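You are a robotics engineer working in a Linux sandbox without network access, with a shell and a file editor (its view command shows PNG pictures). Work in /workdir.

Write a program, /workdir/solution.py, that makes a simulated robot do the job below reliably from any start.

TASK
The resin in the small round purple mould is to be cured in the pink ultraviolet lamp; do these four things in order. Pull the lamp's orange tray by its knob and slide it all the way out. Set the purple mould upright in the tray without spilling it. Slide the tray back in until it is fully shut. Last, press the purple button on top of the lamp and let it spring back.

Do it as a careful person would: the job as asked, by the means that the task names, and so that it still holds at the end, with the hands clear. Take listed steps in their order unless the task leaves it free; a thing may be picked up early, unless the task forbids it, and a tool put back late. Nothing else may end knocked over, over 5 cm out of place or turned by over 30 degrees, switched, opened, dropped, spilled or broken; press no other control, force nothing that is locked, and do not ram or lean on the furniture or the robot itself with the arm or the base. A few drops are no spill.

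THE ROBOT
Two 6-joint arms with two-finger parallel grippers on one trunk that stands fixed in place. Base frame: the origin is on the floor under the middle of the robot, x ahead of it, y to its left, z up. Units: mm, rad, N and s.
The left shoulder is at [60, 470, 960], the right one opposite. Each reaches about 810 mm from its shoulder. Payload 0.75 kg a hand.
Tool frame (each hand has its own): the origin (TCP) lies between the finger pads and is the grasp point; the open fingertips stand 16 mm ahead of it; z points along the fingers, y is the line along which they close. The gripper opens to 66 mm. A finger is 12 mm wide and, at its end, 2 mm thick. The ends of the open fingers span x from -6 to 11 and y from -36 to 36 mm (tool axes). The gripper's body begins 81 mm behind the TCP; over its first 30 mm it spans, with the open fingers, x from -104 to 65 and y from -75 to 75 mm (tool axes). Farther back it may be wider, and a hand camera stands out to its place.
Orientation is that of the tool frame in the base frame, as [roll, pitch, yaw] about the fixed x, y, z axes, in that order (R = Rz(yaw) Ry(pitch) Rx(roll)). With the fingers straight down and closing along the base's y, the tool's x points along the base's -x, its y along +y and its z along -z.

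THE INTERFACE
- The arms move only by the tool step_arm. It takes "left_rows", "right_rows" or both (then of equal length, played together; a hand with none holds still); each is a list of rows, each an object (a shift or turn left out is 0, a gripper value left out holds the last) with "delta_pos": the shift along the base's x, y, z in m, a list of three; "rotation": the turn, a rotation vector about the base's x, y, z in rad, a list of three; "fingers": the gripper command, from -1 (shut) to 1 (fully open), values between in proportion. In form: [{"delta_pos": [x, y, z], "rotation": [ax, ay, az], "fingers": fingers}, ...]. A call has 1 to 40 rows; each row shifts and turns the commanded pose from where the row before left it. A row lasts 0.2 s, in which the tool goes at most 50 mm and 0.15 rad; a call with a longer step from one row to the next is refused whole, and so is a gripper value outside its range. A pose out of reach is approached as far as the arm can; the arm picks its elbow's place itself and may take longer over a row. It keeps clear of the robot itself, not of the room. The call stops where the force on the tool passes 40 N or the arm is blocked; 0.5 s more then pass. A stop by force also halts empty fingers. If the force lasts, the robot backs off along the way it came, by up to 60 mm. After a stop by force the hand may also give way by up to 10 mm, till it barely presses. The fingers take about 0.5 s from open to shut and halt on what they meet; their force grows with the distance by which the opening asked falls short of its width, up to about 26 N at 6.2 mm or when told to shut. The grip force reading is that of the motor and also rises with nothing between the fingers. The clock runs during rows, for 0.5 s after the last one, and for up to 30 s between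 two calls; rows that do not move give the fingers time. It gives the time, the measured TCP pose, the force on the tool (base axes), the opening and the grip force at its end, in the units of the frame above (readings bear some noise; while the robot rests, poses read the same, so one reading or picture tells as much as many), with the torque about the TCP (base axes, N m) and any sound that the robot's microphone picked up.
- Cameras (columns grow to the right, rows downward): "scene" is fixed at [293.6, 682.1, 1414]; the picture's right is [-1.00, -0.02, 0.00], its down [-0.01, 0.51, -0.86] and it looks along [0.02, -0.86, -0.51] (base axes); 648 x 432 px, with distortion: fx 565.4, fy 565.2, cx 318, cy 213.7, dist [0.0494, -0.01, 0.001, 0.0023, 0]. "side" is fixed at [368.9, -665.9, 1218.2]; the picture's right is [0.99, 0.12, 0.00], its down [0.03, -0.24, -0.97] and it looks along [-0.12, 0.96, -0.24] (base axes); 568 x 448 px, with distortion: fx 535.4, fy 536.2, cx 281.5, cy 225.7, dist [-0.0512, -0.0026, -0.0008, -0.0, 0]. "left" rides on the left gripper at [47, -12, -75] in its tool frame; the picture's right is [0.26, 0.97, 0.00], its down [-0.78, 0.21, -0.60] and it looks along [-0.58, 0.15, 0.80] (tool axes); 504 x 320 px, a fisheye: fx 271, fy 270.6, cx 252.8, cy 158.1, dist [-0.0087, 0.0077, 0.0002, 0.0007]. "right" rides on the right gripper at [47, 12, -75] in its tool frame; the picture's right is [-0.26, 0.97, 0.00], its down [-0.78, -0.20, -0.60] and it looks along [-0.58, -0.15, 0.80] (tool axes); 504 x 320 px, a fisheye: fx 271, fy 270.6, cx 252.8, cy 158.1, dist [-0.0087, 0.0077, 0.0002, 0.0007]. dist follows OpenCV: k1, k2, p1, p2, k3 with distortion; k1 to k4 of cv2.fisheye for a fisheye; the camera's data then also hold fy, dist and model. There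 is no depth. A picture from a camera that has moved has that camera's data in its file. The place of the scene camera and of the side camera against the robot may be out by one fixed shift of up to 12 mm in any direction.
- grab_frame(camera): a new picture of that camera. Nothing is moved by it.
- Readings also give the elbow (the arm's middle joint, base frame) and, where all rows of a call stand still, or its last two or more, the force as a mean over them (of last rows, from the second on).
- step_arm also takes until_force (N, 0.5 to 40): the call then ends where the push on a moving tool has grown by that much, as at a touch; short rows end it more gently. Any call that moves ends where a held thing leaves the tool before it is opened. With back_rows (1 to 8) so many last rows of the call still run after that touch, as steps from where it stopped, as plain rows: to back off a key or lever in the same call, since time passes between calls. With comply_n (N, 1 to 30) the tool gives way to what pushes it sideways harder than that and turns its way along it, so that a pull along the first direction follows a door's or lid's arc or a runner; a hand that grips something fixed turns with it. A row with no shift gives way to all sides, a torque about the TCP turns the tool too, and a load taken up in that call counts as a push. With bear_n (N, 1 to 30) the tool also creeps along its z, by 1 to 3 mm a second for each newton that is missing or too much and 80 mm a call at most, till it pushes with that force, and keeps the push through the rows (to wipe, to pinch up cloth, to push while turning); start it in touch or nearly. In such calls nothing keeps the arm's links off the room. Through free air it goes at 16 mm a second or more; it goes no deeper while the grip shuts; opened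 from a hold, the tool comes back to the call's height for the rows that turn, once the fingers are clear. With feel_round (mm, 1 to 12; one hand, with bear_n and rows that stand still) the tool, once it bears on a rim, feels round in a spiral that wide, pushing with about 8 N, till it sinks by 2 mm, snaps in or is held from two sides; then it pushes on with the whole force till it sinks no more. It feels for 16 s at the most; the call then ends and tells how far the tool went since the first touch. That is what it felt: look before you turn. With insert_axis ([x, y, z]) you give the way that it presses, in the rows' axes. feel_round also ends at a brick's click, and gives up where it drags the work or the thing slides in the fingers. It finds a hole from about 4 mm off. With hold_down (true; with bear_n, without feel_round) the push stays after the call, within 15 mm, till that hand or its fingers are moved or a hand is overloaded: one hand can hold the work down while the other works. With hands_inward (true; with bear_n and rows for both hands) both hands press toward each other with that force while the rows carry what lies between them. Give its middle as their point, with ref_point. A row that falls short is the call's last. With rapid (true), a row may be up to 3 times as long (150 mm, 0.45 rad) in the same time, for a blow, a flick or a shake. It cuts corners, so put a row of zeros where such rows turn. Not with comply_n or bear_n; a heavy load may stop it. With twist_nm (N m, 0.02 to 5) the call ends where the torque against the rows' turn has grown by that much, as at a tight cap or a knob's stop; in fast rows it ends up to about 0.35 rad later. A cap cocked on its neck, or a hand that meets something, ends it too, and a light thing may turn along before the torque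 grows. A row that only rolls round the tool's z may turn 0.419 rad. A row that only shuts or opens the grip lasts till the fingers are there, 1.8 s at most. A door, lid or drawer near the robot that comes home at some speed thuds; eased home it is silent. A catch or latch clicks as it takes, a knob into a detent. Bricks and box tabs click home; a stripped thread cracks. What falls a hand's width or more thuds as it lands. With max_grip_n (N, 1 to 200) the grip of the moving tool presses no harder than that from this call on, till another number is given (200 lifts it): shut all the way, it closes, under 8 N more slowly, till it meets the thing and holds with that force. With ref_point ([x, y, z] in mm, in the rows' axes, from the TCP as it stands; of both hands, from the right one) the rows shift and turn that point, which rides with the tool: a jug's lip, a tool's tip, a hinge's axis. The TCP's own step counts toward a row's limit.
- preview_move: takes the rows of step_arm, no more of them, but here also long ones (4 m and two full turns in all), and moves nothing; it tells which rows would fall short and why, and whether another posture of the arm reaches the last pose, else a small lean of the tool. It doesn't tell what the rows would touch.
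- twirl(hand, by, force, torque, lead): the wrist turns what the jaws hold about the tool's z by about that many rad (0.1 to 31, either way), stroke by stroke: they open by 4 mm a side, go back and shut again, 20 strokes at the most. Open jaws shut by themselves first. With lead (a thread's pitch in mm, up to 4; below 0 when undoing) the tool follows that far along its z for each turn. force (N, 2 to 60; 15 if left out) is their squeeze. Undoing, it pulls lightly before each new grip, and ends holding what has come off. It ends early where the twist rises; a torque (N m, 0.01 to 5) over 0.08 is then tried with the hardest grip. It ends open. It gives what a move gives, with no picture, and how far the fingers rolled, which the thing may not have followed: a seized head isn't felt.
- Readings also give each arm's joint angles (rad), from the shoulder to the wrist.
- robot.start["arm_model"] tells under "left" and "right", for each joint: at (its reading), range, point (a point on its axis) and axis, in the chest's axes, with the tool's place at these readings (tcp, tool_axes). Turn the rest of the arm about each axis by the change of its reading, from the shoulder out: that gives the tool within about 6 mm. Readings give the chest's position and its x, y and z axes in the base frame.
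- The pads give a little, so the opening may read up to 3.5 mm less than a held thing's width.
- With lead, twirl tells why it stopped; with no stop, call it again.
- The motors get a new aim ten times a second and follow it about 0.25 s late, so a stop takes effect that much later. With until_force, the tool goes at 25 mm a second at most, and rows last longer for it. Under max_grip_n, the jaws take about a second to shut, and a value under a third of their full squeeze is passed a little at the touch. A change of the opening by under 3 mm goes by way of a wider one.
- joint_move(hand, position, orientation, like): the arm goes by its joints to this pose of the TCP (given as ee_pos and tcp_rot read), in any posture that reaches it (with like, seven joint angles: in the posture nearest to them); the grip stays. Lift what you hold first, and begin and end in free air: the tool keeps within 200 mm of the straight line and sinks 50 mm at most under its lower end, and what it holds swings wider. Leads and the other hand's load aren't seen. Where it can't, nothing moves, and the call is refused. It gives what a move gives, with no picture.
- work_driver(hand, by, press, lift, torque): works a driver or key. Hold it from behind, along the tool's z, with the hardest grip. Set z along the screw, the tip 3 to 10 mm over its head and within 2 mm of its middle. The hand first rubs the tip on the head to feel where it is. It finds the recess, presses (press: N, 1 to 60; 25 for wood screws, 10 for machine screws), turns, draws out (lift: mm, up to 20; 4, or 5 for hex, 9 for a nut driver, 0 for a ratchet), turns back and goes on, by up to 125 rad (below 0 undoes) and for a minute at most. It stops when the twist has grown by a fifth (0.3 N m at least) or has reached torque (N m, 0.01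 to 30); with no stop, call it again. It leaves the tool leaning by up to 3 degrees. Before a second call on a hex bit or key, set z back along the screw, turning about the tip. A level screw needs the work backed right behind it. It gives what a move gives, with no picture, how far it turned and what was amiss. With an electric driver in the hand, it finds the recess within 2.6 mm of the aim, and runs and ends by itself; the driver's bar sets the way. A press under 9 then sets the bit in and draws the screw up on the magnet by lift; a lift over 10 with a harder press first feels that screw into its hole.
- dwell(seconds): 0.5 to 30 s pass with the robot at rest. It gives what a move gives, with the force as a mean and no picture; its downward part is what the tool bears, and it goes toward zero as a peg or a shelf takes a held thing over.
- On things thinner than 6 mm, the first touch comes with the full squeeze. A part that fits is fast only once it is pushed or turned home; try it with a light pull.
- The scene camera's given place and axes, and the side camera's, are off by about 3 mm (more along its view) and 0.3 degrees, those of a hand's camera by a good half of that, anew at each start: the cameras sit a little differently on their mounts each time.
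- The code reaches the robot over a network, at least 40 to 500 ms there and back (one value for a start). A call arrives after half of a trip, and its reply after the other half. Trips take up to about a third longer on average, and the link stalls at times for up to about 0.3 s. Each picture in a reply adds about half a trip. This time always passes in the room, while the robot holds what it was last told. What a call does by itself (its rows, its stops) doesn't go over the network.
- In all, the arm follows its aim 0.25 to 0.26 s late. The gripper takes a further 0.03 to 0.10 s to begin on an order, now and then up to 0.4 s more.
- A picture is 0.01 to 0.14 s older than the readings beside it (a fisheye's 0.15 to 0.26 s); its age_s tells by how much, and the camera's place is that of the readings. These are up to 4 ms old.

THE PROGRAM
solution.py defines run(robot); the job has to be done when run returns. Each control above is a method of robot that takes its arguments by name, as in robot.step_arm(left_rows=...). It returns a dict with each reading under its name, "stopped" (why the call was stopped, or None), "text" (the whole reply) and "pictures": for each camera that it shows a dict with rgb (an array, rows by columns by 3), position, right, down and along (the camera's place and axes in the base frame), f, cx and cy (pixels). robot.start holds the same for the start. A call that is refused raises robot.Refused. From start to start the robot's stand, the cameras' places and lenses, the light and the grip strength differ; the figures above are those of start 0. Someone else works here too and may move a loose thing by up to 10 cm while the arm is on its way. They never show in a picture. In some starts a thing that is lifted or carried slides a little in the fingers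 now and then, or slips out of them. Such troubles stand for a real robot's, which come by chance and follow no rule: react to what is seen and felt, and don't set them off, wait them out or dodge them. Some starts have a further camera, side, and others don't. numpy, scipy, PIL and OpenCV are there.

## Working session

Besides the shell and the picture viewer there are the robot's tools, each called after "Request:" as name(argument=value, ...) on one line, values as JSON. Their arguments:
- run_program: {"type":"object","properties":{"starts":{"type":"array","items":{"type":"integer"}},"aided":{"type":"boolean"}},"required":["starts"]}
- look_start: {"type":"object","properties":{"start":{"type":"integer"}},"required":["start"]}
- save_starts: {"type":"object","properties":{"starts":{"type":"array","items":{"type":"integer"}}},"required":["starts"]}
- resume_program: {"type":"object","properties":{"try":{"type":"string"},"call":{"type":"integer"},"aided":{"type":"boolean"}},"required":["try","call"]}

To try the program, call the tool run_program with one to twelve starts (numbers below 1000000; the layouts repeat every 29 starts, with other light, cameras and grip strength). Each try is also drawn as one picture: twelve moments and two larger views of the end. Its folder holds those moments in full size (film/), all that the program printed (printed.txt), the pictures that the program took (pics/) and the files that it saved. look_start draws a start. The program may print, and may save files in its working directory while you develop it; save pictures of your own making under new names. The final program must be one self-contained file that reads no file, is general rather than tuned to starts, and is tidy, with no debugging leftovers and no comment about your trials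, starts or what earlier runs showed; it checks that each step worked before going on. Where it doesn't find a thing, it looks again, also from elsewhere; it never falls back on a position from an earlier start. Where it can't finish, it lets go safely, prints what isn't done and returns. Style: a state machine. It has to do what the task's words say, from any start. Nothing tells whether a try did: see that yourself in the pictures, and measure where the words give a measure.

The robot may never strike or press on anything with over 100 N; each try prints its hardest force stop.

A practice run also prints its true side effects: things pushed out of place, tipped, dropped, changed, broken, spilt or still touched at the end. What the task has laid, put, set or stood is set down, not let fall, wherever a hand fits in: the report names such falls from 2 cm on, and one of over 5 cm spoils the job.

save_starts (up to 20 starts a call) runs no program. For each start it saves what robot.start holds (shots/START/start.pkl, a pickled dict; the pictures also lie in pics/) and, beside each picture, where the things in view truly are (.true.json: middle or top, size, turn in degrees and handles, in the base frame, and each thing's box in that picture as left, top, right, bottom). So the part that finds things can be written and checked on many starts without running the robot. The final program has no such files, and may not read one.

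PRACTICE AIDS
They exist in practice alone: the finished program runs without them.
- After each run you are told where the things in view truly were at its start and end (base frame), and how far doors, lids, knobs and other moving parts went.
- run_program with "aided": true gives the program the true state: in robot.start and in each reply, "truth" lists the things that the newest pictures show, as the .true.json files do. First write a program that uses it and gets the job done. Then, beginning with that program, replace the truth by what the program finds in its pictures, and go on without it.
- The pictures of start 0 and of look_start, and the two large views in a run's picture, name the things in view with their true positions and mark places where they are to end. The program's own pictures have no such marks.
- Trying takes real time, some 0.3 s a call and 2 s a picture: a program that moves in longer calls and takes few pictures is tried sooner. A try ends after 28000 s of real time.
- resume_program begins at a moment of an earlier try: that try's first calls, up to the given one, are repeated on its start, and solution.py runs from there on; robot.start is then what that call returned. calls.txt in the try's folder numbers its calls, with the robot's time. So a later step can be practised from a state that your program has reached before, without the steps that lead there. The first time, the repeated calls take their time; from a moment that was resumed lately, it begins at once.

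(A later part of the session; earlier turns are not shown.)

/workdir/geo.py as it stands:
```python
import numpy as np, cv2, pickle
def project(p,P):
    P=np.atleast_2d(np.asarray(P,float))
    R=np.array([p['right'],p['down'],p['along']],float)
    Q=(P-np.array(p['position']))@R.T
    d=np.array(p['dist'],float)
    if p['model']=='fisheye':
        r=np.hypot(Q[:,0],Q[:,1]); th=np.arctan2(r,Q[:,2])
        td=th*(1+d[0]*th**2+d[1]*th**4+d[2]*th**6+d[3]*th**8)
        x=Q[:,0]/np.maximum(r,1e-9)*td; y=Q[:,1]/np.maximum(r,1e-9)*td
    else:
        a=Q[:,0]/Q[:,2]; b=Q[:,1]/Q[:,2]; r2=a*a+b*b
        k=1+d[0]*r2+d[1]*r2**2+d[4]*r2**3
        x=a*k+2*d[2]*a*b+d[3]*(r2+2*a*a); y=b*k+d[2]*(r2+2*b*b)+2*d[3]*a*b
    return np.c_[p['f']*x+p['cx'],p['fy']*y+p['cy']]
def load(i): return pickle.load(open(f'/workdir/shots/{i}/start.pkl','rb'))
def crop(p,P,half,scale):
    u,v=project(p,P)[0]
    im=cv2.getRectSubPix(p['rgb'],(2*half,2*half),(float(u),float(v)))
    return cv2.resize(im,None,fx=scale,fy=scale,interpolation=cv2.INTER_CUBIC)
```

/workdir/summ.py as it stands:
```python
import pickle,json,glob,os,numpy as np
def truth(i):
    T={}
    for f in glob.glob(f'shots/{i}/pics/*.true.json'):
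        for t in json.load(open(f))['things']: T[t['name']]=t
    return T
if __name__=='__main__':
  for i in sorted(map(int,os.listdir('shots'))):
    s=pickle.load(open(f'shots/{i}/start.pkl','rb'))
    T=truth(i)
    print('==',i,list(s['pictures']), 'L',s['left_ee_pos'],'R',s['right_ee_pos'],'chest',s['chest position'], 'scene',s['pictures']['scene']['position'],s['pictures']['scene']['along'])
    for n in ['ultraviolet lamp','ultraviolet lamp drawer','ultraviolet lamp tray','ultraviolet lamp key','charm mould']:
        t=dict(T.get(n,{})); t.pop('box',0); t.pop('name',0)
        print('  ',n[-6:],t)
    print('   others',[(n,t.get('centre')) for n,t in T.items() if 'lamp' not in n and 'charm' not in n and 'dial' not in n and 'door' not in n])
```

View /tmp/a.png

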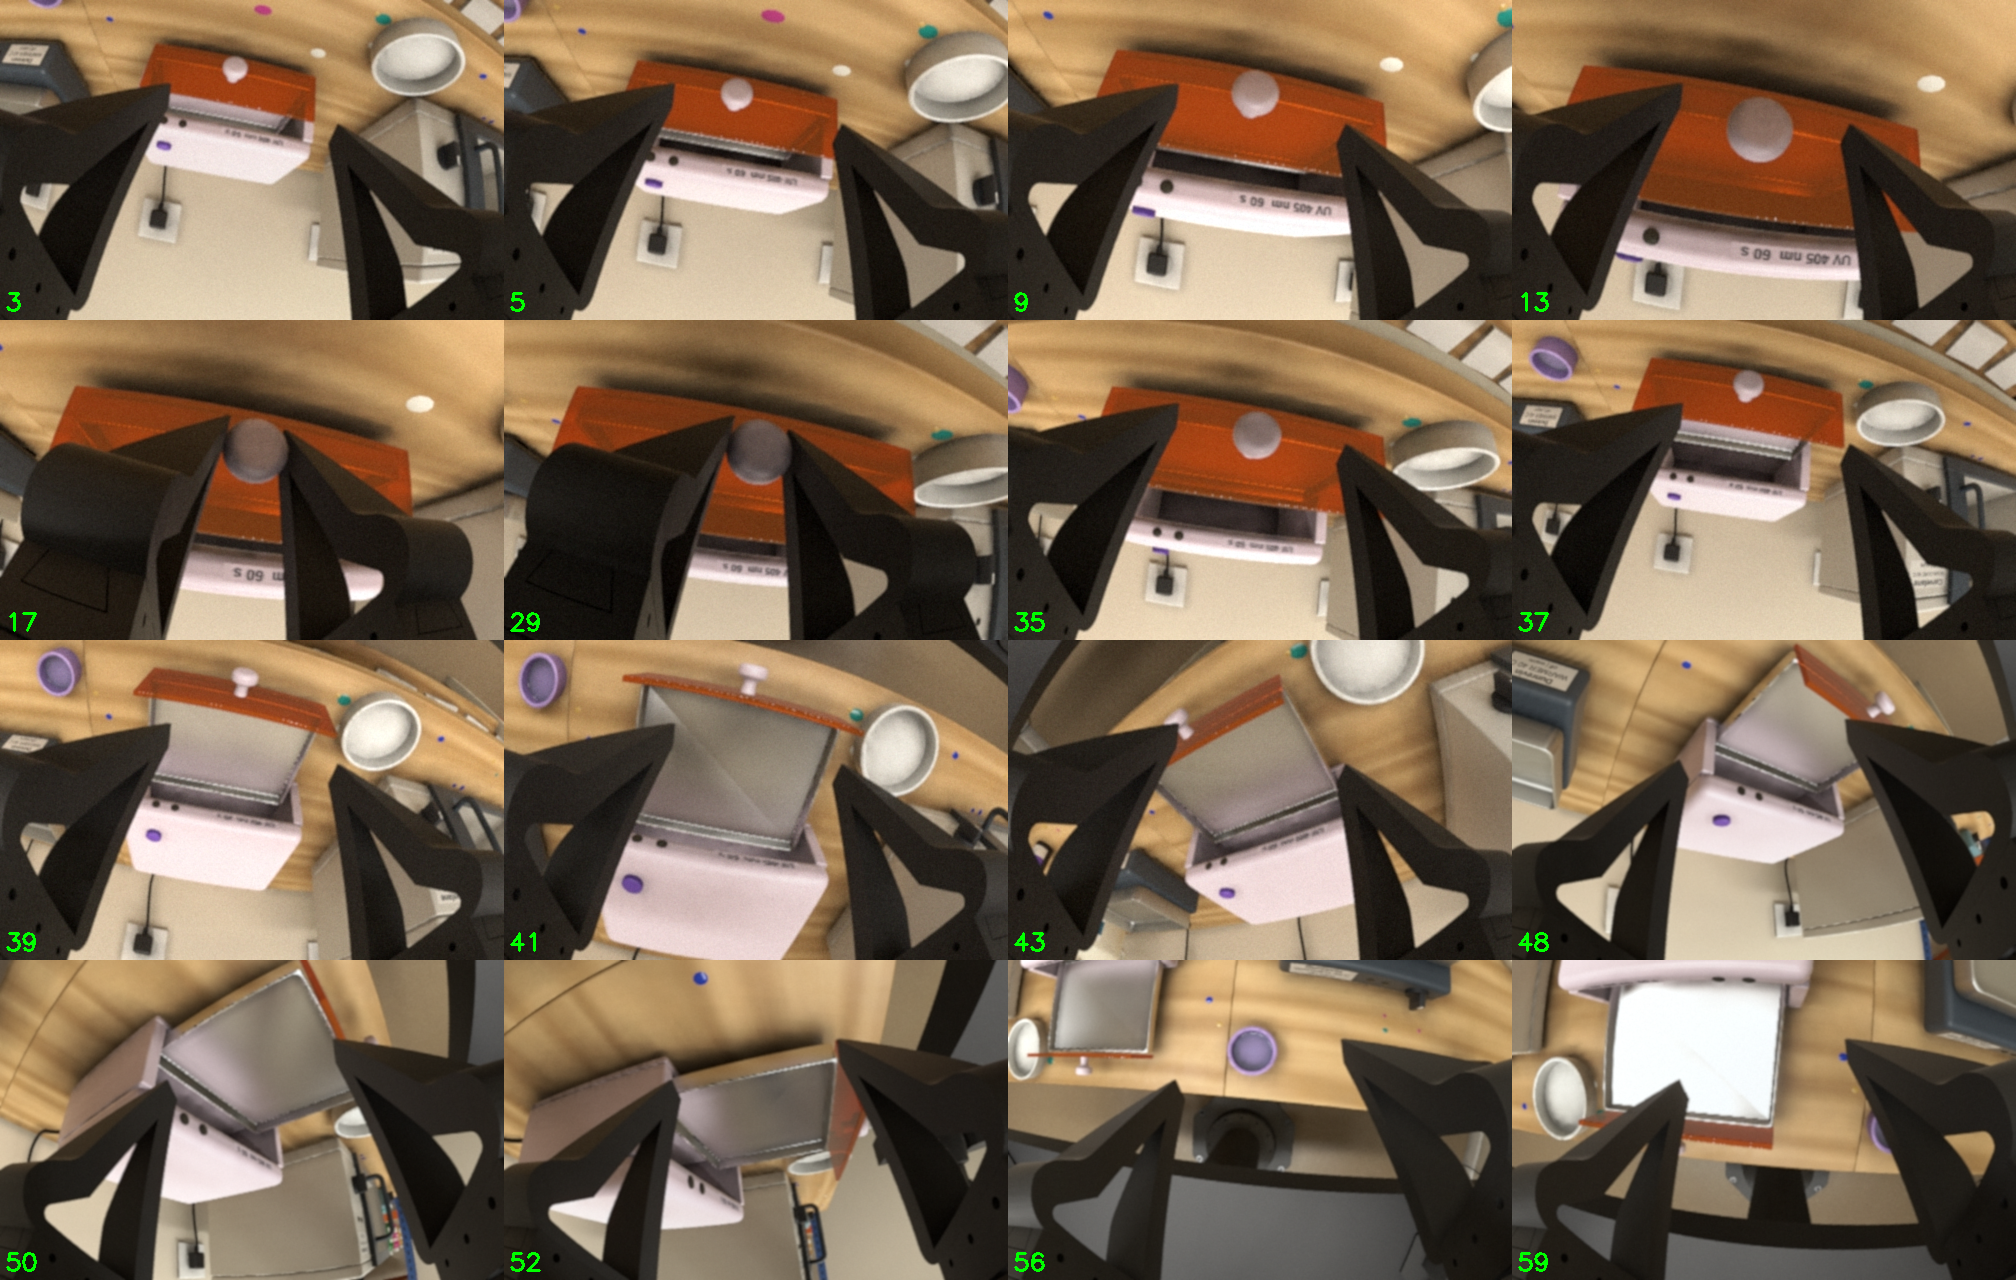

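```bash
cd /workdir; cat > dev/col.py <<'E'
import sys; sys.path.insert(0,'/workdir')
from geo import *; import json
import collections
np.set_printoptions(precision=2,suppress=True,linewidth=200)
S=collections.defaultdict(list)
def lr(px): px=px+6.; return np.log(px[...,0]/px[...,1]),np.log(px[...,2]/px[...,1]),px[...,1]-6
for i in range(40):
    s=load(i)
    for c,p in s['pictures'].items():
        im=cv2.GaussianBlur(p['rgb'].astype('f4'),(0,0),.8); r,b,g=lr(im); H,W=g.shape
        for t in json.load(open(f'/workdir/shots/{i}/pics/000_{c}.true.json'))['things']:
            if 'box' not in t: continue
            x0,y0,x1,y1=t['box']; sl=np.s_[max(y0,0):max(y1,0),max(x0,0):max(x1,0)]
            R,B,G=r[sl].ravel(),b[sl].ravel(),g[sl].ravel()
            if R.size<30: continue
            k='hand' if c in('left','right') else 'fixed'
            def add(n,m):
                if m.sum()>15: S[n,k].append([np.median(R[m]),np.median(B[m]),np.median(G[m])])
            if t['name']=='charm mould': add('mould',(B>0.05)&(G>30)); add('wood',(B<-0.3)&(G>50))
            if t['name'].endswith('key'): add('key',(B>0.3)&(G>20))
            if t['name'].endswith('drawer'): add('panel',(R>0.5)&(G>20))
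            if t['name']=='ultraviolet lamp': add('lamptop',(G>np.percentile(G,75))&(B>-.12))
            if t['name']=='curing cabinet': add('cab',(G>np.percentile(G,75)))
            if t['name']=='coaster mould': add('coaster',(G>np.percentile(G,75)))
        if c in('left','right'): S['finger','hand'].append([np.median(a[170:200,480:500]) for a in (r,b,g)])
for k in sorted(S):
    a=np.array(S[k]); print(k,len(a),'r',np.percentile(a[:,0],[0,10,50,90,100]),'b',np.percentile(a[:,1],[0,10,50,90,100]),'g',np.percentile(a[:,2],[0,50,100]).round())
E
python3 dev/col.py
```

```text
('cab', 'fixed') 51 r [-0.04 -0.    0.04  0.06  0.12] b [-0.12 -0.1  -0.08 -0.05 -0.01] g [191. 225. 255.]
('cab', 'hand') 51 r [-0.08  0.01  0.08  0.14  0.21] b [-0.36 -0.21 -0.12 -0.05 -0.02] g [104. 186. 231.]
('coaster', 'fixed') 78 r [-0.04 -0.    0.03  0.06  0.1 ] b [-0.12 -0.1  -0.07 -0.04 -0.01] g [ 66. 200. 255.]
('coaster', 'hand') 79 r [-0.1  -0.01  0.    0.03  0.19] b [-0.34 -0.06 -0.04 -0.    0.01] g [187. 241. 255.]
('finger', 'hand') 80 r [-0.14 -0.06  0.11  0.2   0.27] b [-0.44 -0.39 -0.19 -0.11  0.27] g [ 29. 102. 240.]
('key', 'fixed') 79 r [0.21 0.25 0.3  0.34 0.38] b [0.41 0.48 0.54 0.6  0.63] g [ 60.  82. 108.]
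('key', 'hand') 46 r [0.15 0.26 0.3  0.33 0.36] b [0.45 0.49 0.53 0.57 0.59] g [ 76. 103. 136.]
('lamptop', 'fixed') 80 r [0.   0.03 0.09 0.12 0.15] b [-0.11 -0.06 -0.01  0.01  0.05] g [165. 214. 254.]
('lamptop', 'hand') 79 r [-0.09 -0.    0.04  0.06  0.11] b [-0.06 -0.02 -0.    0.02  0.05] g [190. 238. 255.]
('mould', 'fixed') 80 r [0.06 0.15 0.19 0.24 0.28] b [0.16 0.17 0.21 0.23 0.26] g [ 66.  89. 115.]
('mould', 'hand') 78 r [0.01 0.11 0.15 0.19 0.26] b [0.14 0.18 0.21 0.24 0.27] g [ 93. 119. 150.]
('panel', 'fixed') 80 r [0.52 0.55 0.6  0.67 0.84] b [-0.87 -0.56 -0.47 -0.41 -0.35] g [42. 68. 85.]
('panel', 'hand') 74 r [0.52 0.67 0.8  0.83 0.9 ] b [-0.98 -0.93 -0.86 -0.57 -0.39] g [57. 71. 91.]
('wood', 'fixed') 75 r [0.15 0.21 0.24 0.26 0.29] b [-0.41 -0.39 -0.37 -0.34 -0.31] g [107. 130. 166.]
('wood', 'hand') 78 r [0.11 0.2  0.24 0.26 0.32] b [-0.44 -0.42 -0.4  -0.38 -0.33] g [116. 153. 201.]
```

```bash
cd /workdir; cat > dev/vis0.py <<'E'
import cv2, numpy as np, pickle
from scipy.optimize import least_squares
from scipy.ndimage import map_coordinates
from scipy.spatial.transform import Rotation as Rot
np.set_printoptions(precision=2,suppress=True,linewidth=200)
class View:
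    def __init__(s,p):
        s.p=p; s.rgb=p['rgb'].astype('f4'); s.pos=np.array(p['position'],float)
        u,_,vt=np.linalg.svd(np.array([p['right'],p['down'],p['along']],float).T); s.R=u@vt
        s.K=np.array([[p['f'],0,p['cx']],[0,p['fy'],p['cy']],[0,0,1.]]); s.D=np.array(p['dist'],float); s.fish=p['model']=='fisheye'; s.f=p['f']
        im=cv2.GaussianBlur(s.rgb,(0,0),.8)+6
        s.r=np.log(im[...,0]/im[...,1]); s.b=np.log(im[...,2]/im[...,1]); s.g=im[...,1]-6; s.v=im.max(2)-6
    def rays(s,uv):
        uv=np.asarray(uv,float).reshape(-1,1,2)
        q=(cv2.fisheye.undistortPoints if s.fish else cv2.undistortPoints)(uv,s.K,s.D).reshape(-1,2)
        q=np.c_[q,np.ones(len(q))]; return q/np.linalg.norm(q,axis=1,keepdims=True)
    def pix(s,Q):
        Q=np.asarray(Q,float).reshape(-1,1,3); z=np.zeros(3)
        return (cv2.fisheye.projectPoints if s.fish else cv2.projectPoints)(Q,z,z,s.K,s.D)[0].reshape(-1,2)
    def outline(s,mask,reach=3.):
        m=mask.astype('u1'); cs,_=cv2.findContours(m,cv2.RETR_EXTERNAL,cv2.CHAIN_APPROX_NONE)
        if not cs: return np.zeros((0,2)),np.zeros((0,3)),np.zeros((0,3))
        P=np.vstack(cs).reshape(-1,2); H,W=m.shape
        P=P[(P[:,0]>3)&(P[:,1]>3)&(P[:,0]<W-4)&(P[:,1]<H-4)]
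        gy,gx=np.gradient(cv2.GaussianBlur(m.astype('f4'),(0,0),1.5))
        n=-np.c_[gx[P[:,1],P[:,0]],gy[P[:,1],P[:,0]]]; n/=np.linalg.norm(n,axis=1,keepdims=True)+1e-9
        P=P+.5*n; t=np.linspace(-reach,reach,13)
        for _ in range(2):
            S=(P[:,None]+t[:,None]*n[:,None]).astype('f4')
            c=cv2.remap(s.rgb,S[...,0],S[...,1],cv2.INTER_LINEAR,borderMode=cv2.BORDER_REPLICATE)
            a,b=c[:,:2].mean(1),c[:,-2:].mean(1)
            w=np.clip(((c-b[:,None])*(a-b)[:,None]).sum(2)/(((a-b)**2).sum(1)[:,None]+1e-6),0,1)
            P=P+n*((w.mean(1)-.5)*2*reach*13/12)[:,None]
        return P,a,b
def hull_dist(V,rays):
    V=V/np.linalg.norm(V,axis=1,keepdims=True); c=V.mean(0); c/=np.linalg.norm(c)
    e=np.cross(c,[0,1,0]); e/=np.linalg.norm(e); g=np.cross(c,e)
    q=np.c_[V@e,V@g]/(V@c)[:,None]
    h=V[cv2.convexHull(q.astype('f4')*1000,returnPoints=False)[:,0]]
    n=np.cross(h,np.roll(h,-1,0)); n/=np.linalg.norm(n,axis=1,keepdims=True)+1e-15
    n*=-np.sign(n@c)[:,None]
    return (rays@n.T).max(1),h
def box(x,y,z): return np.array([(a,b,c) for a in x for b in y for c in z],float)
A=np.linspace(0,2*np.pi,32,endpoint=False)
def lathe(prof): return np.vstack([np.c_[r*np.cos(A),r*np.sin(A),0*A+z] for r,z in prof])
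def comps(mask):
    n,l,st,ce=cv2.connectedComponentsWithStats(mask.astype('u1'))
    return [(l==i,st[i],ce[i]) for i in range(1,n) if st[i,4]>=12]
E
cat > dev/fit0.py <<'E'
from vis0 import *
L=pickle.load(open('/workdir/runs/004_start0/log.pkl','rb'))
obs=[]
for i,(t,r,c) in enumerate(L):
    if t not in('pic:left','pic:right','pic:side','pic:scene') or i in(17,29,56,59,18): continue
    v=View(r['pictures'][t[4:]]); d=30 if i<20 else 109.9
    yaw=0 if i<20 else -np.radians(1); Rl=Rot.from_euler('z',yaw).as_matrix(); O=np.array([465,120,860.]) if i<20 else np.array([457,122.3,860])
    def px(P): return v.pix((np.array(P)@Rl.T+O-v.pos)@v.R)
    o={}
    mask=np.zeros(v.g.shape,bool); hull=cv2.convexHull(px(box([-d],[-90,90],[10,70])).astype('f4'))
    for m,st,ce in comps((v.r>.45)&(v.v>60)):
        if cv2.pointPolygonTest(hull,tuple(ce),True)>-20 and st[4]>40: mask|=m
    P,a,b=v.outline(mask); k=(b.max(1)>65); o['panel']=P[k]
    for m,st,ce in comps((v.b>.25)&(v.v>60)):
        if np.linalg.norm(ce-px([35,-60,100])[0])<30 and i not in(9,13,35): P,a,b=v.outline(m,2.5); o['button']=P[b.max(1)>65]
    for m,st,ce in comps((v.b>-.15)&(v.r<.35)&(v.v>70)):
        if np.linalg.norm(ce-px([-d-24,0,40])[0])<25 and 60<st[4]<5000 and v.fish and i not in(43,48,50,52): P,a,b=v.outline(m,2.5); o['knob']=P[b.max(1)>65]
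    obs.append((i,v,d,Rl,O,{k:(P,v.rays(P)) for k,P in o.items() if len(P)>5}))
G0=np.array([-4,0,88,10,70, 10,102, 11,4,2.])
def parts(G,d):
    kn=lathe([(G[7]-G[9],-G[8]),(G[7]-.3*G[9],-G[8]+.3*G[9]),(G[7],-G[8]+G[9]),(G[7],G[8]-G[9]),(G[7]-.3*G[9],G[8]-.3*G[9]),(G[7]-G[9],G[8])])[:,[2,0,1]]+[-d-24,0,40]
    return dict(panel=box([G[0]-d,G[1]-d],[-G[2],G[2]],G[3:5]),button=lathe([(G[5],95),(G[5],G[6]-1.5),(G[5]-1.5,G[6])])+[35,-60,0],knob=kn)
def cam(o,x):
    i,v,d,Rl,O,ob=o; return Rl.T@(v.pos+x[3:]-O), Rl.T@Rot.from_rotvec(np.radians(x[:3])).as_matrix()@v.R
def res1(o,x,G):
    i,v,d,Rl,O,ob=o; p,R=cam(o,x); M=parts(G,d)
    return np.concatenate([hull_dist((M[k]-p)@R,ry)[0]*v.f for k,(P,ry) in ob.items()]+[x/([4,4,4,8,8,8] if v.fish else [.3,.3,.3,8,8,8])])
X=[]
for o in obs:
    x=np.zeros(6)
    for fs in(10,3,1): x=least_squares(lambda x:res1(o,x,G0),x,loss='cauchy',f_scale=fs,diff_step=None,x_scale=1,jac='3-point').x
    X.append(x)
from scipy.sparse import lil_matrix
ns=[len(res1(o,x,G0)) for o,x in zip(obs,X)]; nG=len(G0)
S=lil_matrix((sum(ns),nG+6*len(obs))); S[:,:nG]=1; a=0
for j,n in enumerate(ns): S[a:a+n,nG+6*j:nG+6*j+6]=1; a+=n
def allres(z): return np.concatenate([res1(o,z[nG+6*j:nG+6*j+6],z[:nG]) for j,o in enumerate(obs)])
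z=np.r_[G0,np.ravel(X)]
for it in range(25):
    r0=allres(z); J=np.zeros((len(r0),len(z)))
    for k in range(nG): e=z.copy(); e[k]+=1e-2; J[:,k]=(allres(e)-r0)/1e-2
    for k in range(6):
        e=z.copy(); e[nG+k::6]+=1e-2; dr=(allres(e)-r0)/1e-2; a=0
        for j,n in enumerate(ns): J[a:a+n,nG+6*j+k]=dr[a:a+n]; a+=n
    w=1/(1+(r0/.6)**2); z-=np.linalg.solve(J.T@(J*w[:,None])+1e-2*np.eye(len(z)),J.T@(w*r0))
G=z[:nG]; print(G)
ims=[]
for j,o in enumerate(obs):
    i,v,d,Rl,O,ob=o; x=z[nG+6*j:nG+6*j+6]; r=res1(o,x,G); print(i,v.fish,x,np.median(np.abs(r)).round(2),list(ob))
    if not v.fish: continue
    im=v.p['rgb'].copy(); p,R=cam(o,x)
    for k,V in parts(G,d).items():
        h=hull_dist((V-p)@R,np.ones((1,3)))[1]; q=np.vstack([h*(1-t)+np.roll(h,-1,0)*t for t in np.linspace(0,1,40)])
        for u in v.pix(q): cv2.circle(im,tuple(int(round(a)) for a in u),0,(0,255,0))
    ims.append(im)
pickle.dump([(o[0],cam(o,z[nG+6*j:nG+6*j+6]),o[2]) for j,o in enumerate(obs)],open('/tmp/cams.pkl','wb'))
while len(ims)%4: ims.append(ims[0]*0)
cv2.imwrite('/tmp/a.png',np.vstack([np.hstack(ims[j:j+4]) for j in range(0,len(ims),4)])[...,::-1])
E
cd dev; time python3 fit0.py
```

```text
[ -6.52  -2.15  86.36  12.49  65.82   8.87 100.19  10.86   8.4    6.26]
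3 True [ 2.03 -0.77  0.08 -0.01  1.96  0.03] 0.19 ['panel', 'button', 'knob']
5 True [ 2.23 -0.5  -0.01  0.97  2.07  0.5 ] 0.2 ['panel', 'button', 'knob']
9 True [ 2.34 -0.9  -0.14  0.7   1.76 -2.39] 0.34 ['panel', 'knob']
13 True [ 2.6  -3.45  0.22 -1.38  0.49 -7.15] 0.88 ['panel', 'knob']
14 False [ 0.01  2.02  4.14 58.83 -8.26  3.58] 0.37 ['panel', 'button']
15 False [ 0.02  0.19  0.12 -3.1   8.52  4.68] 0.28 ['panel', 'button']
30 False [ -0.04  -0.02  -1.7  -22.87   7.92  -1.25] 0.25 ['panel', 'button']
31 False [ 0.07  5.29 -0.16 44.99  0.19 13.51] 0.36 ['panel', 'button']
35 True [ 2.03 -0.4  -0.52  3.36  3.35  0.19] 0.26 ['panel', 'knob']
37 True [ 1.98 -1.04 -0.19  2.04  3.59 -1.3 ] 0.18 ['panel', 'button', 'knob']
39 True [ 2.9  -0.33 -0.55 -0.84  0.7  -0.28] 0.21 ['panel', 'button', 'knob']
41 True [ 0.62  4.83 -1.36 13.54  6.7  11.47] 0.27 ['panel', 'button', 'knob']
43 True [ 1.93  0.43 -1.25  1.62  6.3   1.  ] 0.14 ['panel', 'button']
45 False [ -0.04  -0.05  -1.46 -20.3    9.05  -1.68] 0.17 ['panel', 'button']
46 False [-0.06  3.18  0.   24.33  4.87  9.56] 0.59 ['panel', 'button']
48 True [-4.06  2.73  3.76 10.73 -7.14 21.55] 1.02 ['panel', 'button']
50 True [ 0.49 -2.12  1.01 -2.67 -0.43  0.92] 0.08 ['panel']
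52 True [ -0.09  10.44   0.88   0.12  -0.28 -22.27] 4.87 ['panel']
57 False [ -0.04  -0.06  -1.43 -19.96   8.86  -1.66] 0.18 ['panel', 'button']
60 False [ -0.04  -0.06  -1.46 -20.37   9.04  -1.71] 0.17 ['panel', 'button']
61 False [ 0.07  5.55 -0.   44.9   0.09 14.81] 0.35 ['panel', 'button']
real	0m12.563s
user	0m14.837s
sys	0m0.403s
```

View /tmp/a.png

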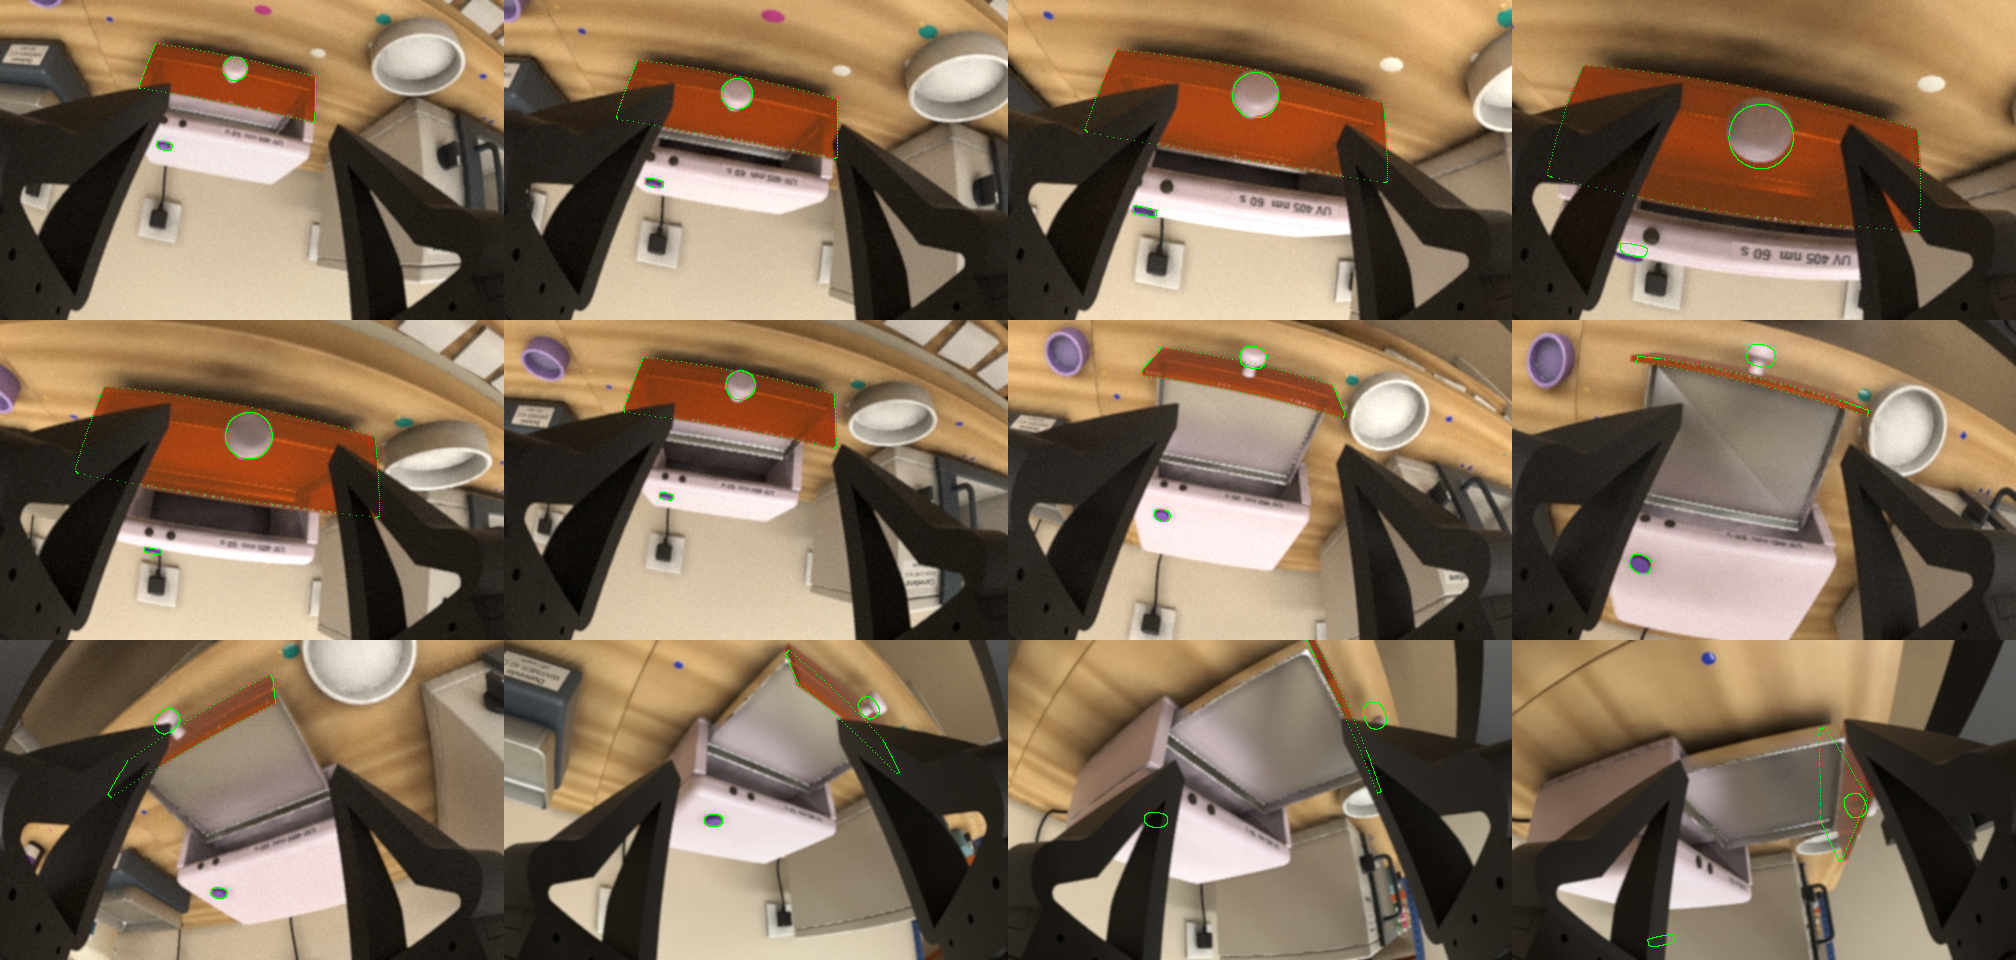

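```bash
cd /workdir/dev; python3 - <<'E'
from vis0 import *
L=pickle.load(open('/workdir/runs/004_start0/log.pkl','rb'))
rows=[]
for i,(x0,y0) in [(45,(290,230)),(46,(150,230)),(48,(190,0)),(41,(110,10))]:
    t,r,c=L[i]; v=View(r['pictures'][t[4:]]); sl=np.s_[y0:y0+190,x0:x0+(150 if i!=0 else 200)]
    if i==48: sl=np.s_[0:190,250:400]
    if i==45: sl=np.s_[220:410,300:450]
    a=v.p['rgb'][sl]; b=cv2.applyColorMap(np.clip((v.r[sl]-.1)/.6*255,0,255).astype('u1'),cv2.COLORMAP_JET)[...,::-1]
    c=cv2.applyColorMap(np.clip((v.r[sl]+.6*v.b[sl]+.1)/.5*255,0,255).astype('u1'),cv2.COLORMAP_JET)[...,::-1]
    rows.append(cv2.resize(np.vstack([a,c]),None,fx=3.2,fy=3.2,interpolation=cv2.INTER_CUBIC))
cv2.imwrite('/tmp/a.png',np.hstack(rows)[...,::-1])
E
```

```text
(no output)
```

View /tmp/a.png

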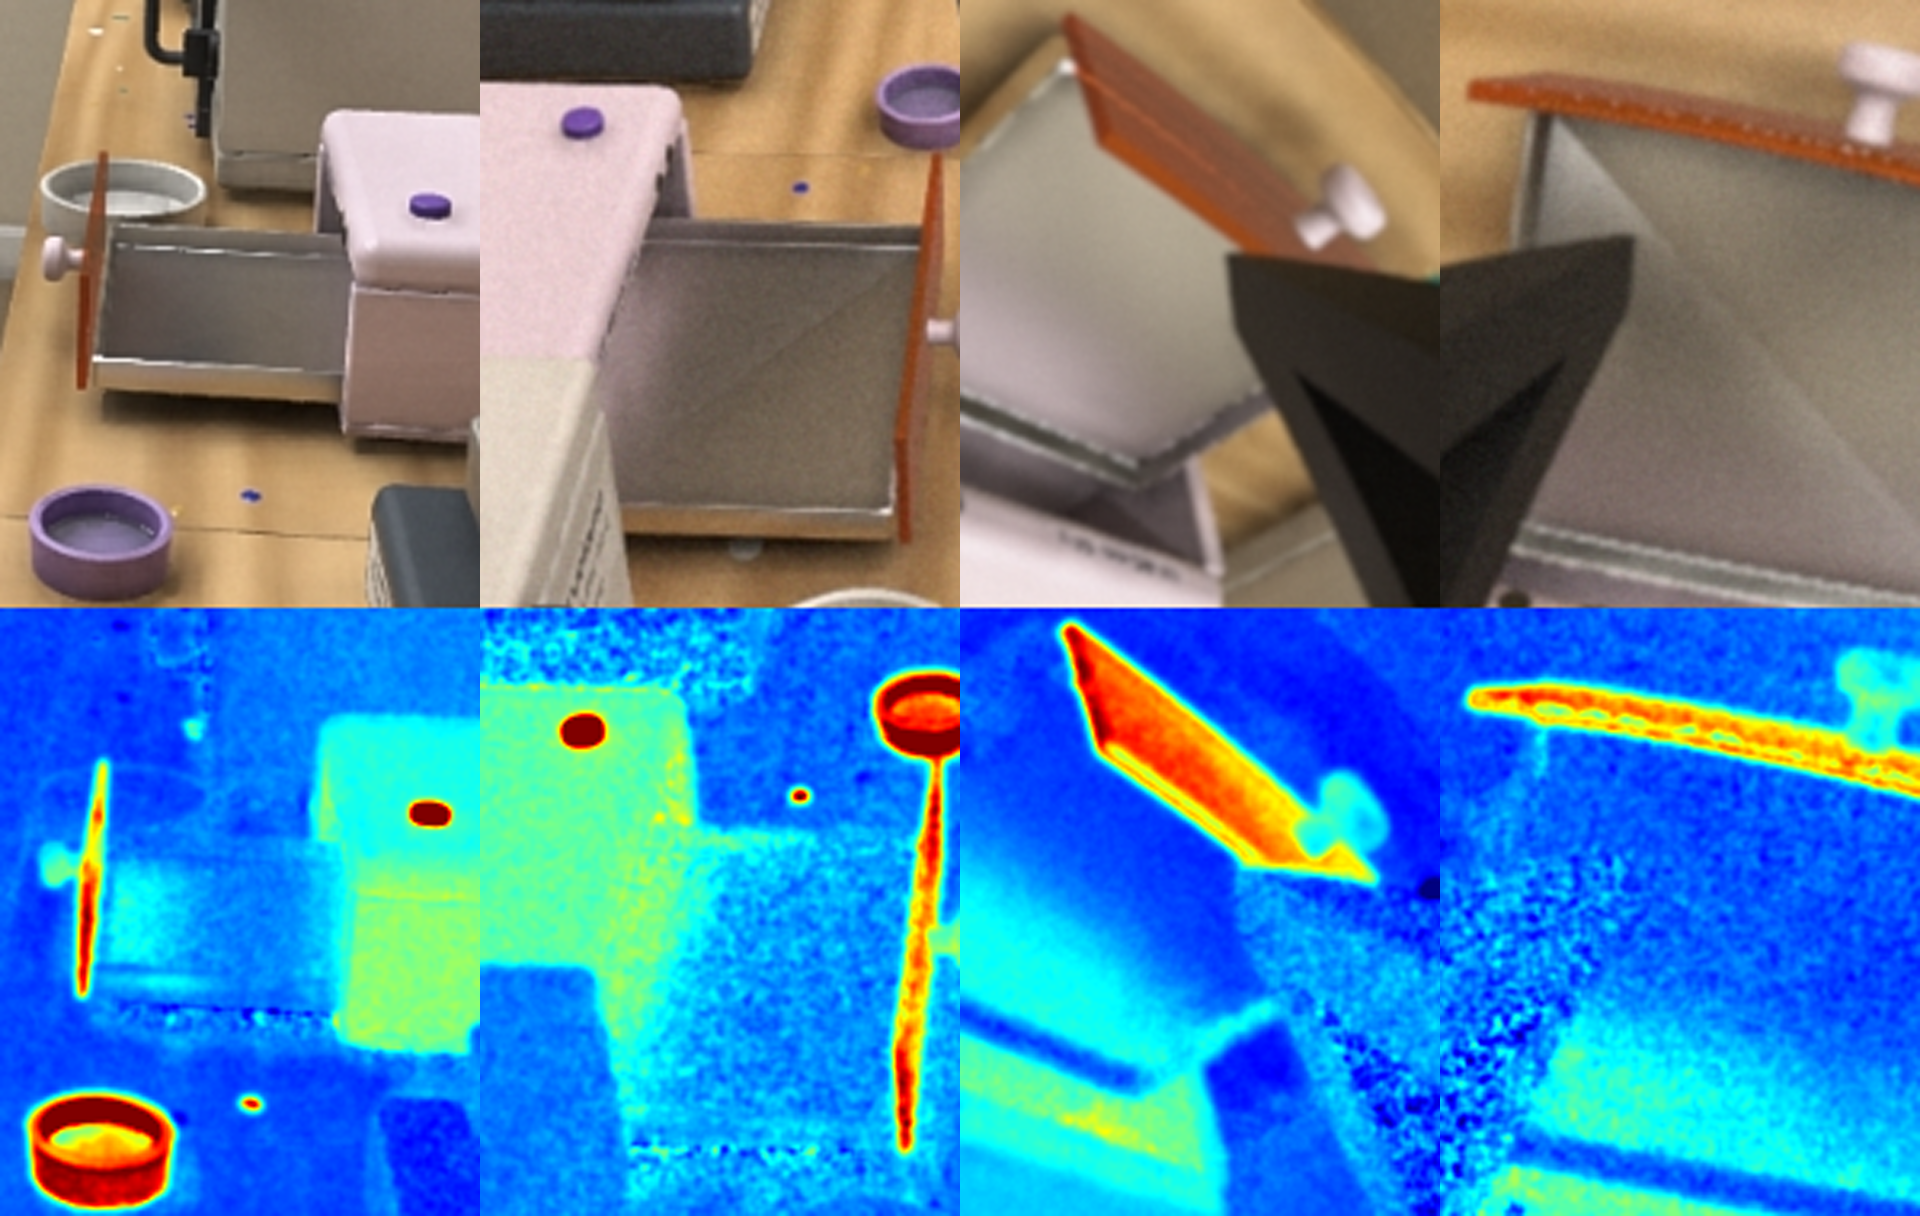

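```bash
cd /workdir/dev; cat > fit1.py <<'E'
from vis0 import *
import sys; sys.path.insert(0,'/workdir')
from summ import truth
L=pickle.load(open('/workdir/runs/004_start0/log.pkl','rb'))
src=[]
for i,(t,r,c) in enumerate(L):
    if t not in('pic:left','pic:right','pic:side','pic:scene') or i in(17,29,18,50,52,57,60,61,30,31,56,59): continue
    d=30 if i<20 else 109.9
    src.append((i,r['pictures'][t[4:]],d,0 if i<20 else -1,np.array([465,120,860.]) if i<20 else np.array([457,122.3,860]),np.array([355,-80,860.])))
for j in range(1,24):
    s=pickle.load(open(f'/workdir/shots/{j}/start.pkl','rb')); T=truth(j)
    for c in('scene','side'): src.append((100+j,s['pictures'][c],30,0,np.array(T['ultraviolet lamp']['centre'])+[-75,0,-47],np.array(T['charm mould']['centre'])-[0,0,9]))
obs=[]
for i,p,d,yaw,O,M in src:
    v=View(p); Rl=Rot.from_euler('z',yaw,degrees=True).as_matrix(); M=Rl.T@(M-O)
    mg=v.r+.6*v.b; mg-=np.median(mg[v.v>80])
    def px(P): return v.pix((np.array(P)@Rl.T+O-v.pos)@v.R)
    o={}
    mask=np.zeros(v.g.shape,bool); hull=cv2.convexHull(px(box([-d],[-90,90],[10,70])).astype('f4'))
    for m,st,ce in comps((v.r>.36)&(v.b<-.15)&(mg>.1)&(v.v>60)):
        if cv2.pointPolygonTest(hull,tuple(ce),True)>-20 and st[4]>40: mask|=m
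    P,a,b=v.outline(mask,2.5); k=(b.max(1)>65); o['panel']=P[k]
    for m,st,ce in comps((v.b>.25)&(v.v>60)):
        if np.linalg.norm(ce-px([35,-60,100])[0])<20 and i not in(9,13,35): P,a,b=v.outline(m,2.5); o['button']=P[b.max(1)>65]
    for m,st,ce in comps((v.b>.03)&(mg>.17)&(v.v>50)):
        if np.linalg.norm(ce-px(M+[0,0,9])[0])<25 and st[4]>200 and (i>100 or not v.fish): P,a,b=v.outline(m,2.5); o['mould']=P[b.max(1)>65]
    for m,st,ce in comps((v.b>-.17)&(v.r<.35)&(v.v>70)&(mg>.03)):
        if np.linalg.norm(ce-px([-d-24,0,40])[0])<25 and 60<st[4]<5000 and v.fish : P,a,b=v.outline(m,2.5); o['knob']=P[b.max(1)>65]
    for m,st,ce in comps(cv2.morphologyEx(((v.b>-.2)&(v.r<.35)&(v.v>70)&(mg>.055)).astype('u1'),cv2.MORPH_OPEN,np.ones((3,3)))):
        if st[4]>3000 and not v.fish and np.linalg.norm(ce-px([75,0,70])[0])<50: P,a,b=v.outline(m,2.5); o['body']=P[b.max(1)>65]
    obs.append((i,v,d,Rl,O,{k:(P,v.rays(P)) for k,P in o.items() if len(P)>5},M))
names='px0 px1 pw pz0 pz1 br btop kr kt kround kx mr mh lidr footz bx1 bw'.split()
G0=np.array([-6,-2,86,12,66, 9,100, 11,6,4.,-24,27,18,9,8,150,100])
def parts(G,d,M):
    kn=lathe([(G[7]-G[9],-G[8]),(G[7]-.3*G[9],-G[8]+.3*G[9]),(G[7],-G[8]+G[9]),(G[7],G[8]-G[9]),(G[7]-.3*G[9],G[8]-.3*G[9]),(G[7]-G[9],G[8])])[:,[2,0,1]]+[-d+G[10],0,40]
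    r=G[13]; ball=lathe([(r*np.cos(a),r*np.sin(a)) for a in np.radians([0,22,45,67,88])])[::2]
    body=np.vstack([ball+c for c in box([r,G[15]-r],[-G[16]+r,G[16]-r],[95-r])]+[box([0,G[15]],[-G[16],G[16]],[G[14],73])])
    return dict(panel=box([G[0]-d,G[1]-d],[-G[2],G[2]],G[3:5]),button=lathe([(G[5],95),(G[5],G[6]-1.5),(G[5]-1.5,G[6])])+[35,-60,0],knob=kn,mould=lathe([(G[11],0),(G[11],G[12])])+M,body=body)
def cam(o,x):
    i,v,d,Rl,O,ob,M=o; return Rl.T@(v.pos+x[3:]-O), Rl.T@Rot.from_rotvec(np.radians(x[:3])).as_matrix()@v.R
def res1(o,x,G):
    i,v,d,Rl,O,ob,M=o; p,R=cam(o,x); M=parts(G,d,M)
    return np.concatenate([hull_dist((M[k]-p)@R,ry)[0]*v.f for k,(P,ry) in ob.items()]+[2*x/([4,4,4,8,8,8] if v.fish else [.3,.3,.3,6,6,6])])
nG=len(G0); z=np.r_[G0,np.zeros(6*len(obs))]
def allres(z): return [res1(o,z[nG+6*j:nG+6*j+6],z[:nG]) for j,o in enumerate(obs)]
ns=[len(r) for r in allres(z)]; pri=np.concatenate([np.arange(n)>=n-6 for n in ns]); cat=lambda z:np.concatenate(allres(z))
for it,sc in enumerate([10,6,4,3,2,2,1,1,1]+[.6]*14):
    r0=cat(z); J=np.zeros((len(r0),len(z)),'f4')
    if it>6:
        for k in range(nG): e=z.copy(); e[k]+=1e-2; J[:,k]=(cat(e)-r0)/1e-2
    for k in range(6):
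        e=z.copy(); e[nG+k::6]+=1e-2; dr=(cat(e)-r0)/1e-2; a=0
        for j,n in enumerate(ns): J[a:a+n,nG+6*j+k]=dr[a:a+n]; a+=n
    w=np.where(pri,1,1/(1+(r0/sc)**2)**(1 if it<6 else 2)).astype('f4'); z-=np.linalg.solve((J.T@(J*w[:,None])).astype(float)+1e-1*np.eye(len(z)),J.T@(w*r0))
G=z[:nG]; print(dict(zip(names,G.round(2).tolist())))
ims=[]
for j,o in enumerate(obs):
    i,v,d,Rl,O,ob,M=o; x=z[nG+6*j:nG+6*j+6]; r=res1(o,x,G)
    if j<22: print(i,v.fish,x,np.median(np.abs(r)).round(2),list(ob))
print(z[nG:].reshape(-1,6)[16:].mean(0),z[nG:].reshape(-1,6)[16:].std(0))
pickle.dump((G,[(o[0],o[1].p,cam(o,z[nG+6*j:nG+6*j+6]),o[2]) for j,o in enumerate(obs)]),open('/tmp/cams.pkl','wb'))
E
time python3 fit1.py
```

```text
Traceback (most recent call last):
  File "/workdir/dev/fit1.py", line 12, in <module>
    for c in('scene','side'): src.append((100+j,s['pictures'][c],30,0,np.array(T['ultraviolet lamp']['centre'])+[-75,0,-47],np.array(T['charm mould']['centre'])-[0,0,9]))
                                                                               ~^^^^^^^^^^^^^^^^^^^^
KeyError: 'ultraviolet lamp'

real	0m0.557s
user	0m0.601s
sys	0m0.088s
```

```bash
cd /workdir/dev; sed -i "s#glob.glob(f'shots/#glob.glob(f'/workdir/shots/#" ../summ.py; time python3 fit1.py
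```

```text
{'px0': -5.93, 'px1': -1.55, 'pw': 85.36, 'pz0': 14.07, 'pz1': 67.4, 'br': 8.77, 'btop': 101.15, 'kr': 11.07, 'kt': 6.22, 'kround': 4.24, 'kx': -21.78, 'mr': 26.09, 'mh': 16.23, 'lidr': 9.48, 'footz': 7.95, 'bx1': 148.93, 'bw': 99.45}
3 True [ 2.02 -0.8   0.08  3.18  2.13 -0.1 ] 0.18 ['panel', 'button', 'knob']
5 True [ 2.14 -0.59  0.02  3.42  2.17  0.9 ] 0.28 ['panel', 'button', 'knob']
9 True [ 2.3  -0.56 -0.19  3.2   2.05 -0.7 ] 0.21 ['panel', 'knob']
13 True [ 2.33 -0.4  -0.26  3.04  2.11 -0.44] 0.21 ['panel', 'knob']
14 False [-0.02  0.02  0.07 -0.94  5.98 -1.3 ] 0.49 ['panel', 'button', 'mould', 'body']
15 False [-0.03  0.1   0.12 -1.52  1.61 -1.06] 0.79 ['panel', 'button', 'body']
35 True [ 2.09 -1.02 -0.38  4.89  2.98 -0.81] 0.22 ['panel', 'knob']
37 True [ 2.02 -1.13 -0.19  4.48  3.58 -1.19] 0.15 ['panel', 'button', 'knob']
39 True [ 2.56 -0.13 -0.74  1.58  2.45 -0.32] 0.16 ['panel', 'button', 'knob']
41 True [ 1.7   0.11 -1.18 -0.03  3.89  0.72] 0.15 ['panel', 'button', 'knob']
43 True [ 2.25  0.47 -1.08  2.51  3.8   1.86] 0.21 ['panel', 'button', 'knob']
45 False [ 0.02 -0.03 -0.   -1.72  6.63 -2.2 ] 0.37 ['panel', 'button', 'mould', 'body']
46 False [-0.17  0.17  0.12 -0.85  2.75 -2.14] 0.61 ['panel', 'button', 'mould', 'body']
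48 True [-1.89 -2.14  0.41 -1.97  2.03 -3.15] 0.26 ['panel', 'button', 'knob']
101 False [-0.25  0.12  0.14 -4.53 -0.98 -1.89] 0.22 ['panel', 'button', 'mould', 'body']
101 False [ 0.05  0.22 -0.04 -1.01 -0.41 -3.38] 0.29 ['panel', 'button', 'mould', 'body']
102 False [-0.03  0.18 -0.18 -5.29  0.57  0.42] 0.17 ['panel', 'button', 'mould', 'body']
102 False [-0.09  0.13  0.17 -4.41  0.55 -3.36] 0.38 ['panel', 'button', 'mould', 'body']
103 False [-0.11  0.01 -0.15  1.18 -2.92 -1.88] 0.3 ['panel', 'button', 'mould', 'body']
103 False [-0.    0.06  0.05 -0.65 -0.62 -1.19] 0.22 ['panel', 'button', 'mould']
104 False [-0.06  0.03  0.15  1.79  0.49 -3.05] 0.22 ['panel', 'button', 'mould', 'body']
104 False [-0.05 -0.    0.08  3.5   0.48 -1.67] 1.23 ['panel', 'button', 'mould', 'body']
[-0.05  0.09 -0.03 -0.58 -0.33 -2.3 ] [0.12 0.1  0.11 3.91 3.87 2.36]
real	0m39.593s
user	0m42.763s
sys	0m2.865s
```

```bash
cd /workdir/dev; sed -i "s#c=cv2.remap(s.rgb,S\[...,0\],S\[...,1\],cv2.INTER_LINEAR,borderMode=cv2.BORDER_REPLICATE)#c=cv2.remap(255*(s.rgb/255)**2.2,S[...,0],S[...,1],cv2.INTER_LINEAR,borderMode=cv2.BORDER_REPLICATE)#; s#        return P,a,b#        return P,255*(a/255)**(1/2.2),255*(b/255)**(1/2.2)#" vis0.py; python3 fit1.py | head -12; cat > rect2.py <<'E'
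from vis0 import *
G,C=pickle.load(open('/tmp/cams.pkl','rb')); C={c[0]:c for c in C}
def rect(i,o,U,V,nu,nv,k=4):
    _,p,(pos,R),d=C[i]; v=View(p)
    g=np.stack(np.meshgrid(np.arange(nu*k)/k,np.arange(nv*k)/k),-1).reshape(-1,2)
    P=np.array(o)+g[:,:1]*np.array(U)+g[:,1:]*np.array(V)
    uv=v.pix((P-pos)@R).reshape(nv*k,nu*k,2).astype('f4'); im=cv2.remap(p['rgb'],uv[...,0],uv[...,1],cv2.INTER_CUBIC)
    for ax,(W,n) in enumerate(((U,nu),(V,nv))):
        j=np.argmax(np.abs(W))
        for t in range(n):
            val=o[j]+t*W[j]
            if val%10==0:
                a=(t*k,0) if ax==0 else (0,t*k); b=(t*k,8) if ax==0 else (8,t*k)
                cv2.line(im,a,b,(0,0,255))
                if val%20==0: cv2.putText(im,str(int(val)),(b[0]-10,b[1]+12) if ax==0 else (b[0],b[1]+4),0,.4,(0,0,255))
    return im
a=[rect(i,[-140,110,24],[1,0,0],[0,-1,0],160,220,3) for i in(41,43,46,48)]
b=[rect(i,[-140,y,90],[1,0,0],[0,0,-1],160,100,3) for i,y in((45,-76),(48,-76),(46,76),(46,-74))]
cv2.imwrite('/tmp/a.png',np.vstack([np.hstack(a),np.hstack(b)])[...,::-1])
E
python3 rect2.py
```

```text
{'px0': -6.0, 'px1': -1.45, 'pw': 85.48, 'pz0': 14.33, 'pz1': 67.75, 'br': 8.94, 'btop': 101.3, 'kr': 10.87, 'kt': 5.98, 'kround': 3.97, 'kx': -21.73, 'mr': 26.15, 'mh': 16.84, 'lidr': 9.72, 'footz': 8.43, 'bx1': 148.8, 'bw': 99.45}
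3 True [ 1.98 -0.69  0.03  3.72  2.41  0.08] 0.19 ['panel', 'button', 'knob']
5 True [ 2.26 -0.44  0.03  4.05  1.92  1.37] 0.34 ['panel', 'button', 'knob']
9 True [ 2.39 -0.71 -0.16  3.07  1.86 -0.89] 0.26 ['panel', 'knob']
13 True [ 2.32 -0.98 -0.21  2.57  2.02 -1.29] 0.23 ['panel', 'knob']
14 False [-0.03  0.02  0.07 -0.87  6.21 -1.23] 0.57 ['panel', 'button', 'mould', 'body']
15 False [-0.04  0.1   0.15 -1.85  1.84 -0.88] 0.97 ['panel', 'button', 'body']
35 True [ 2.05 -1.36 -0.46  4.71  3.19 -1.52] 0.22 ['panel', 'knob']
37 True [ 2.1  -0.87 -0.13  5.25  3.21 -0.53] 0.17 ['panel', 'button', 'knob']
39 True [ 2.8  -0.38 -0.63  0.89  1.41 -1.07] 0.16 ['panel', 'button', 'knob']
41 True [ 1.97  0.29 -1.16  0.73  3.09  1.31] 0.18 ['panel', 'button', 'knob']
43 True [ 2.27  0.31 -1.06  2.17  3.55  1.23] 0.2 ['panel', 'button', 'knob']
```

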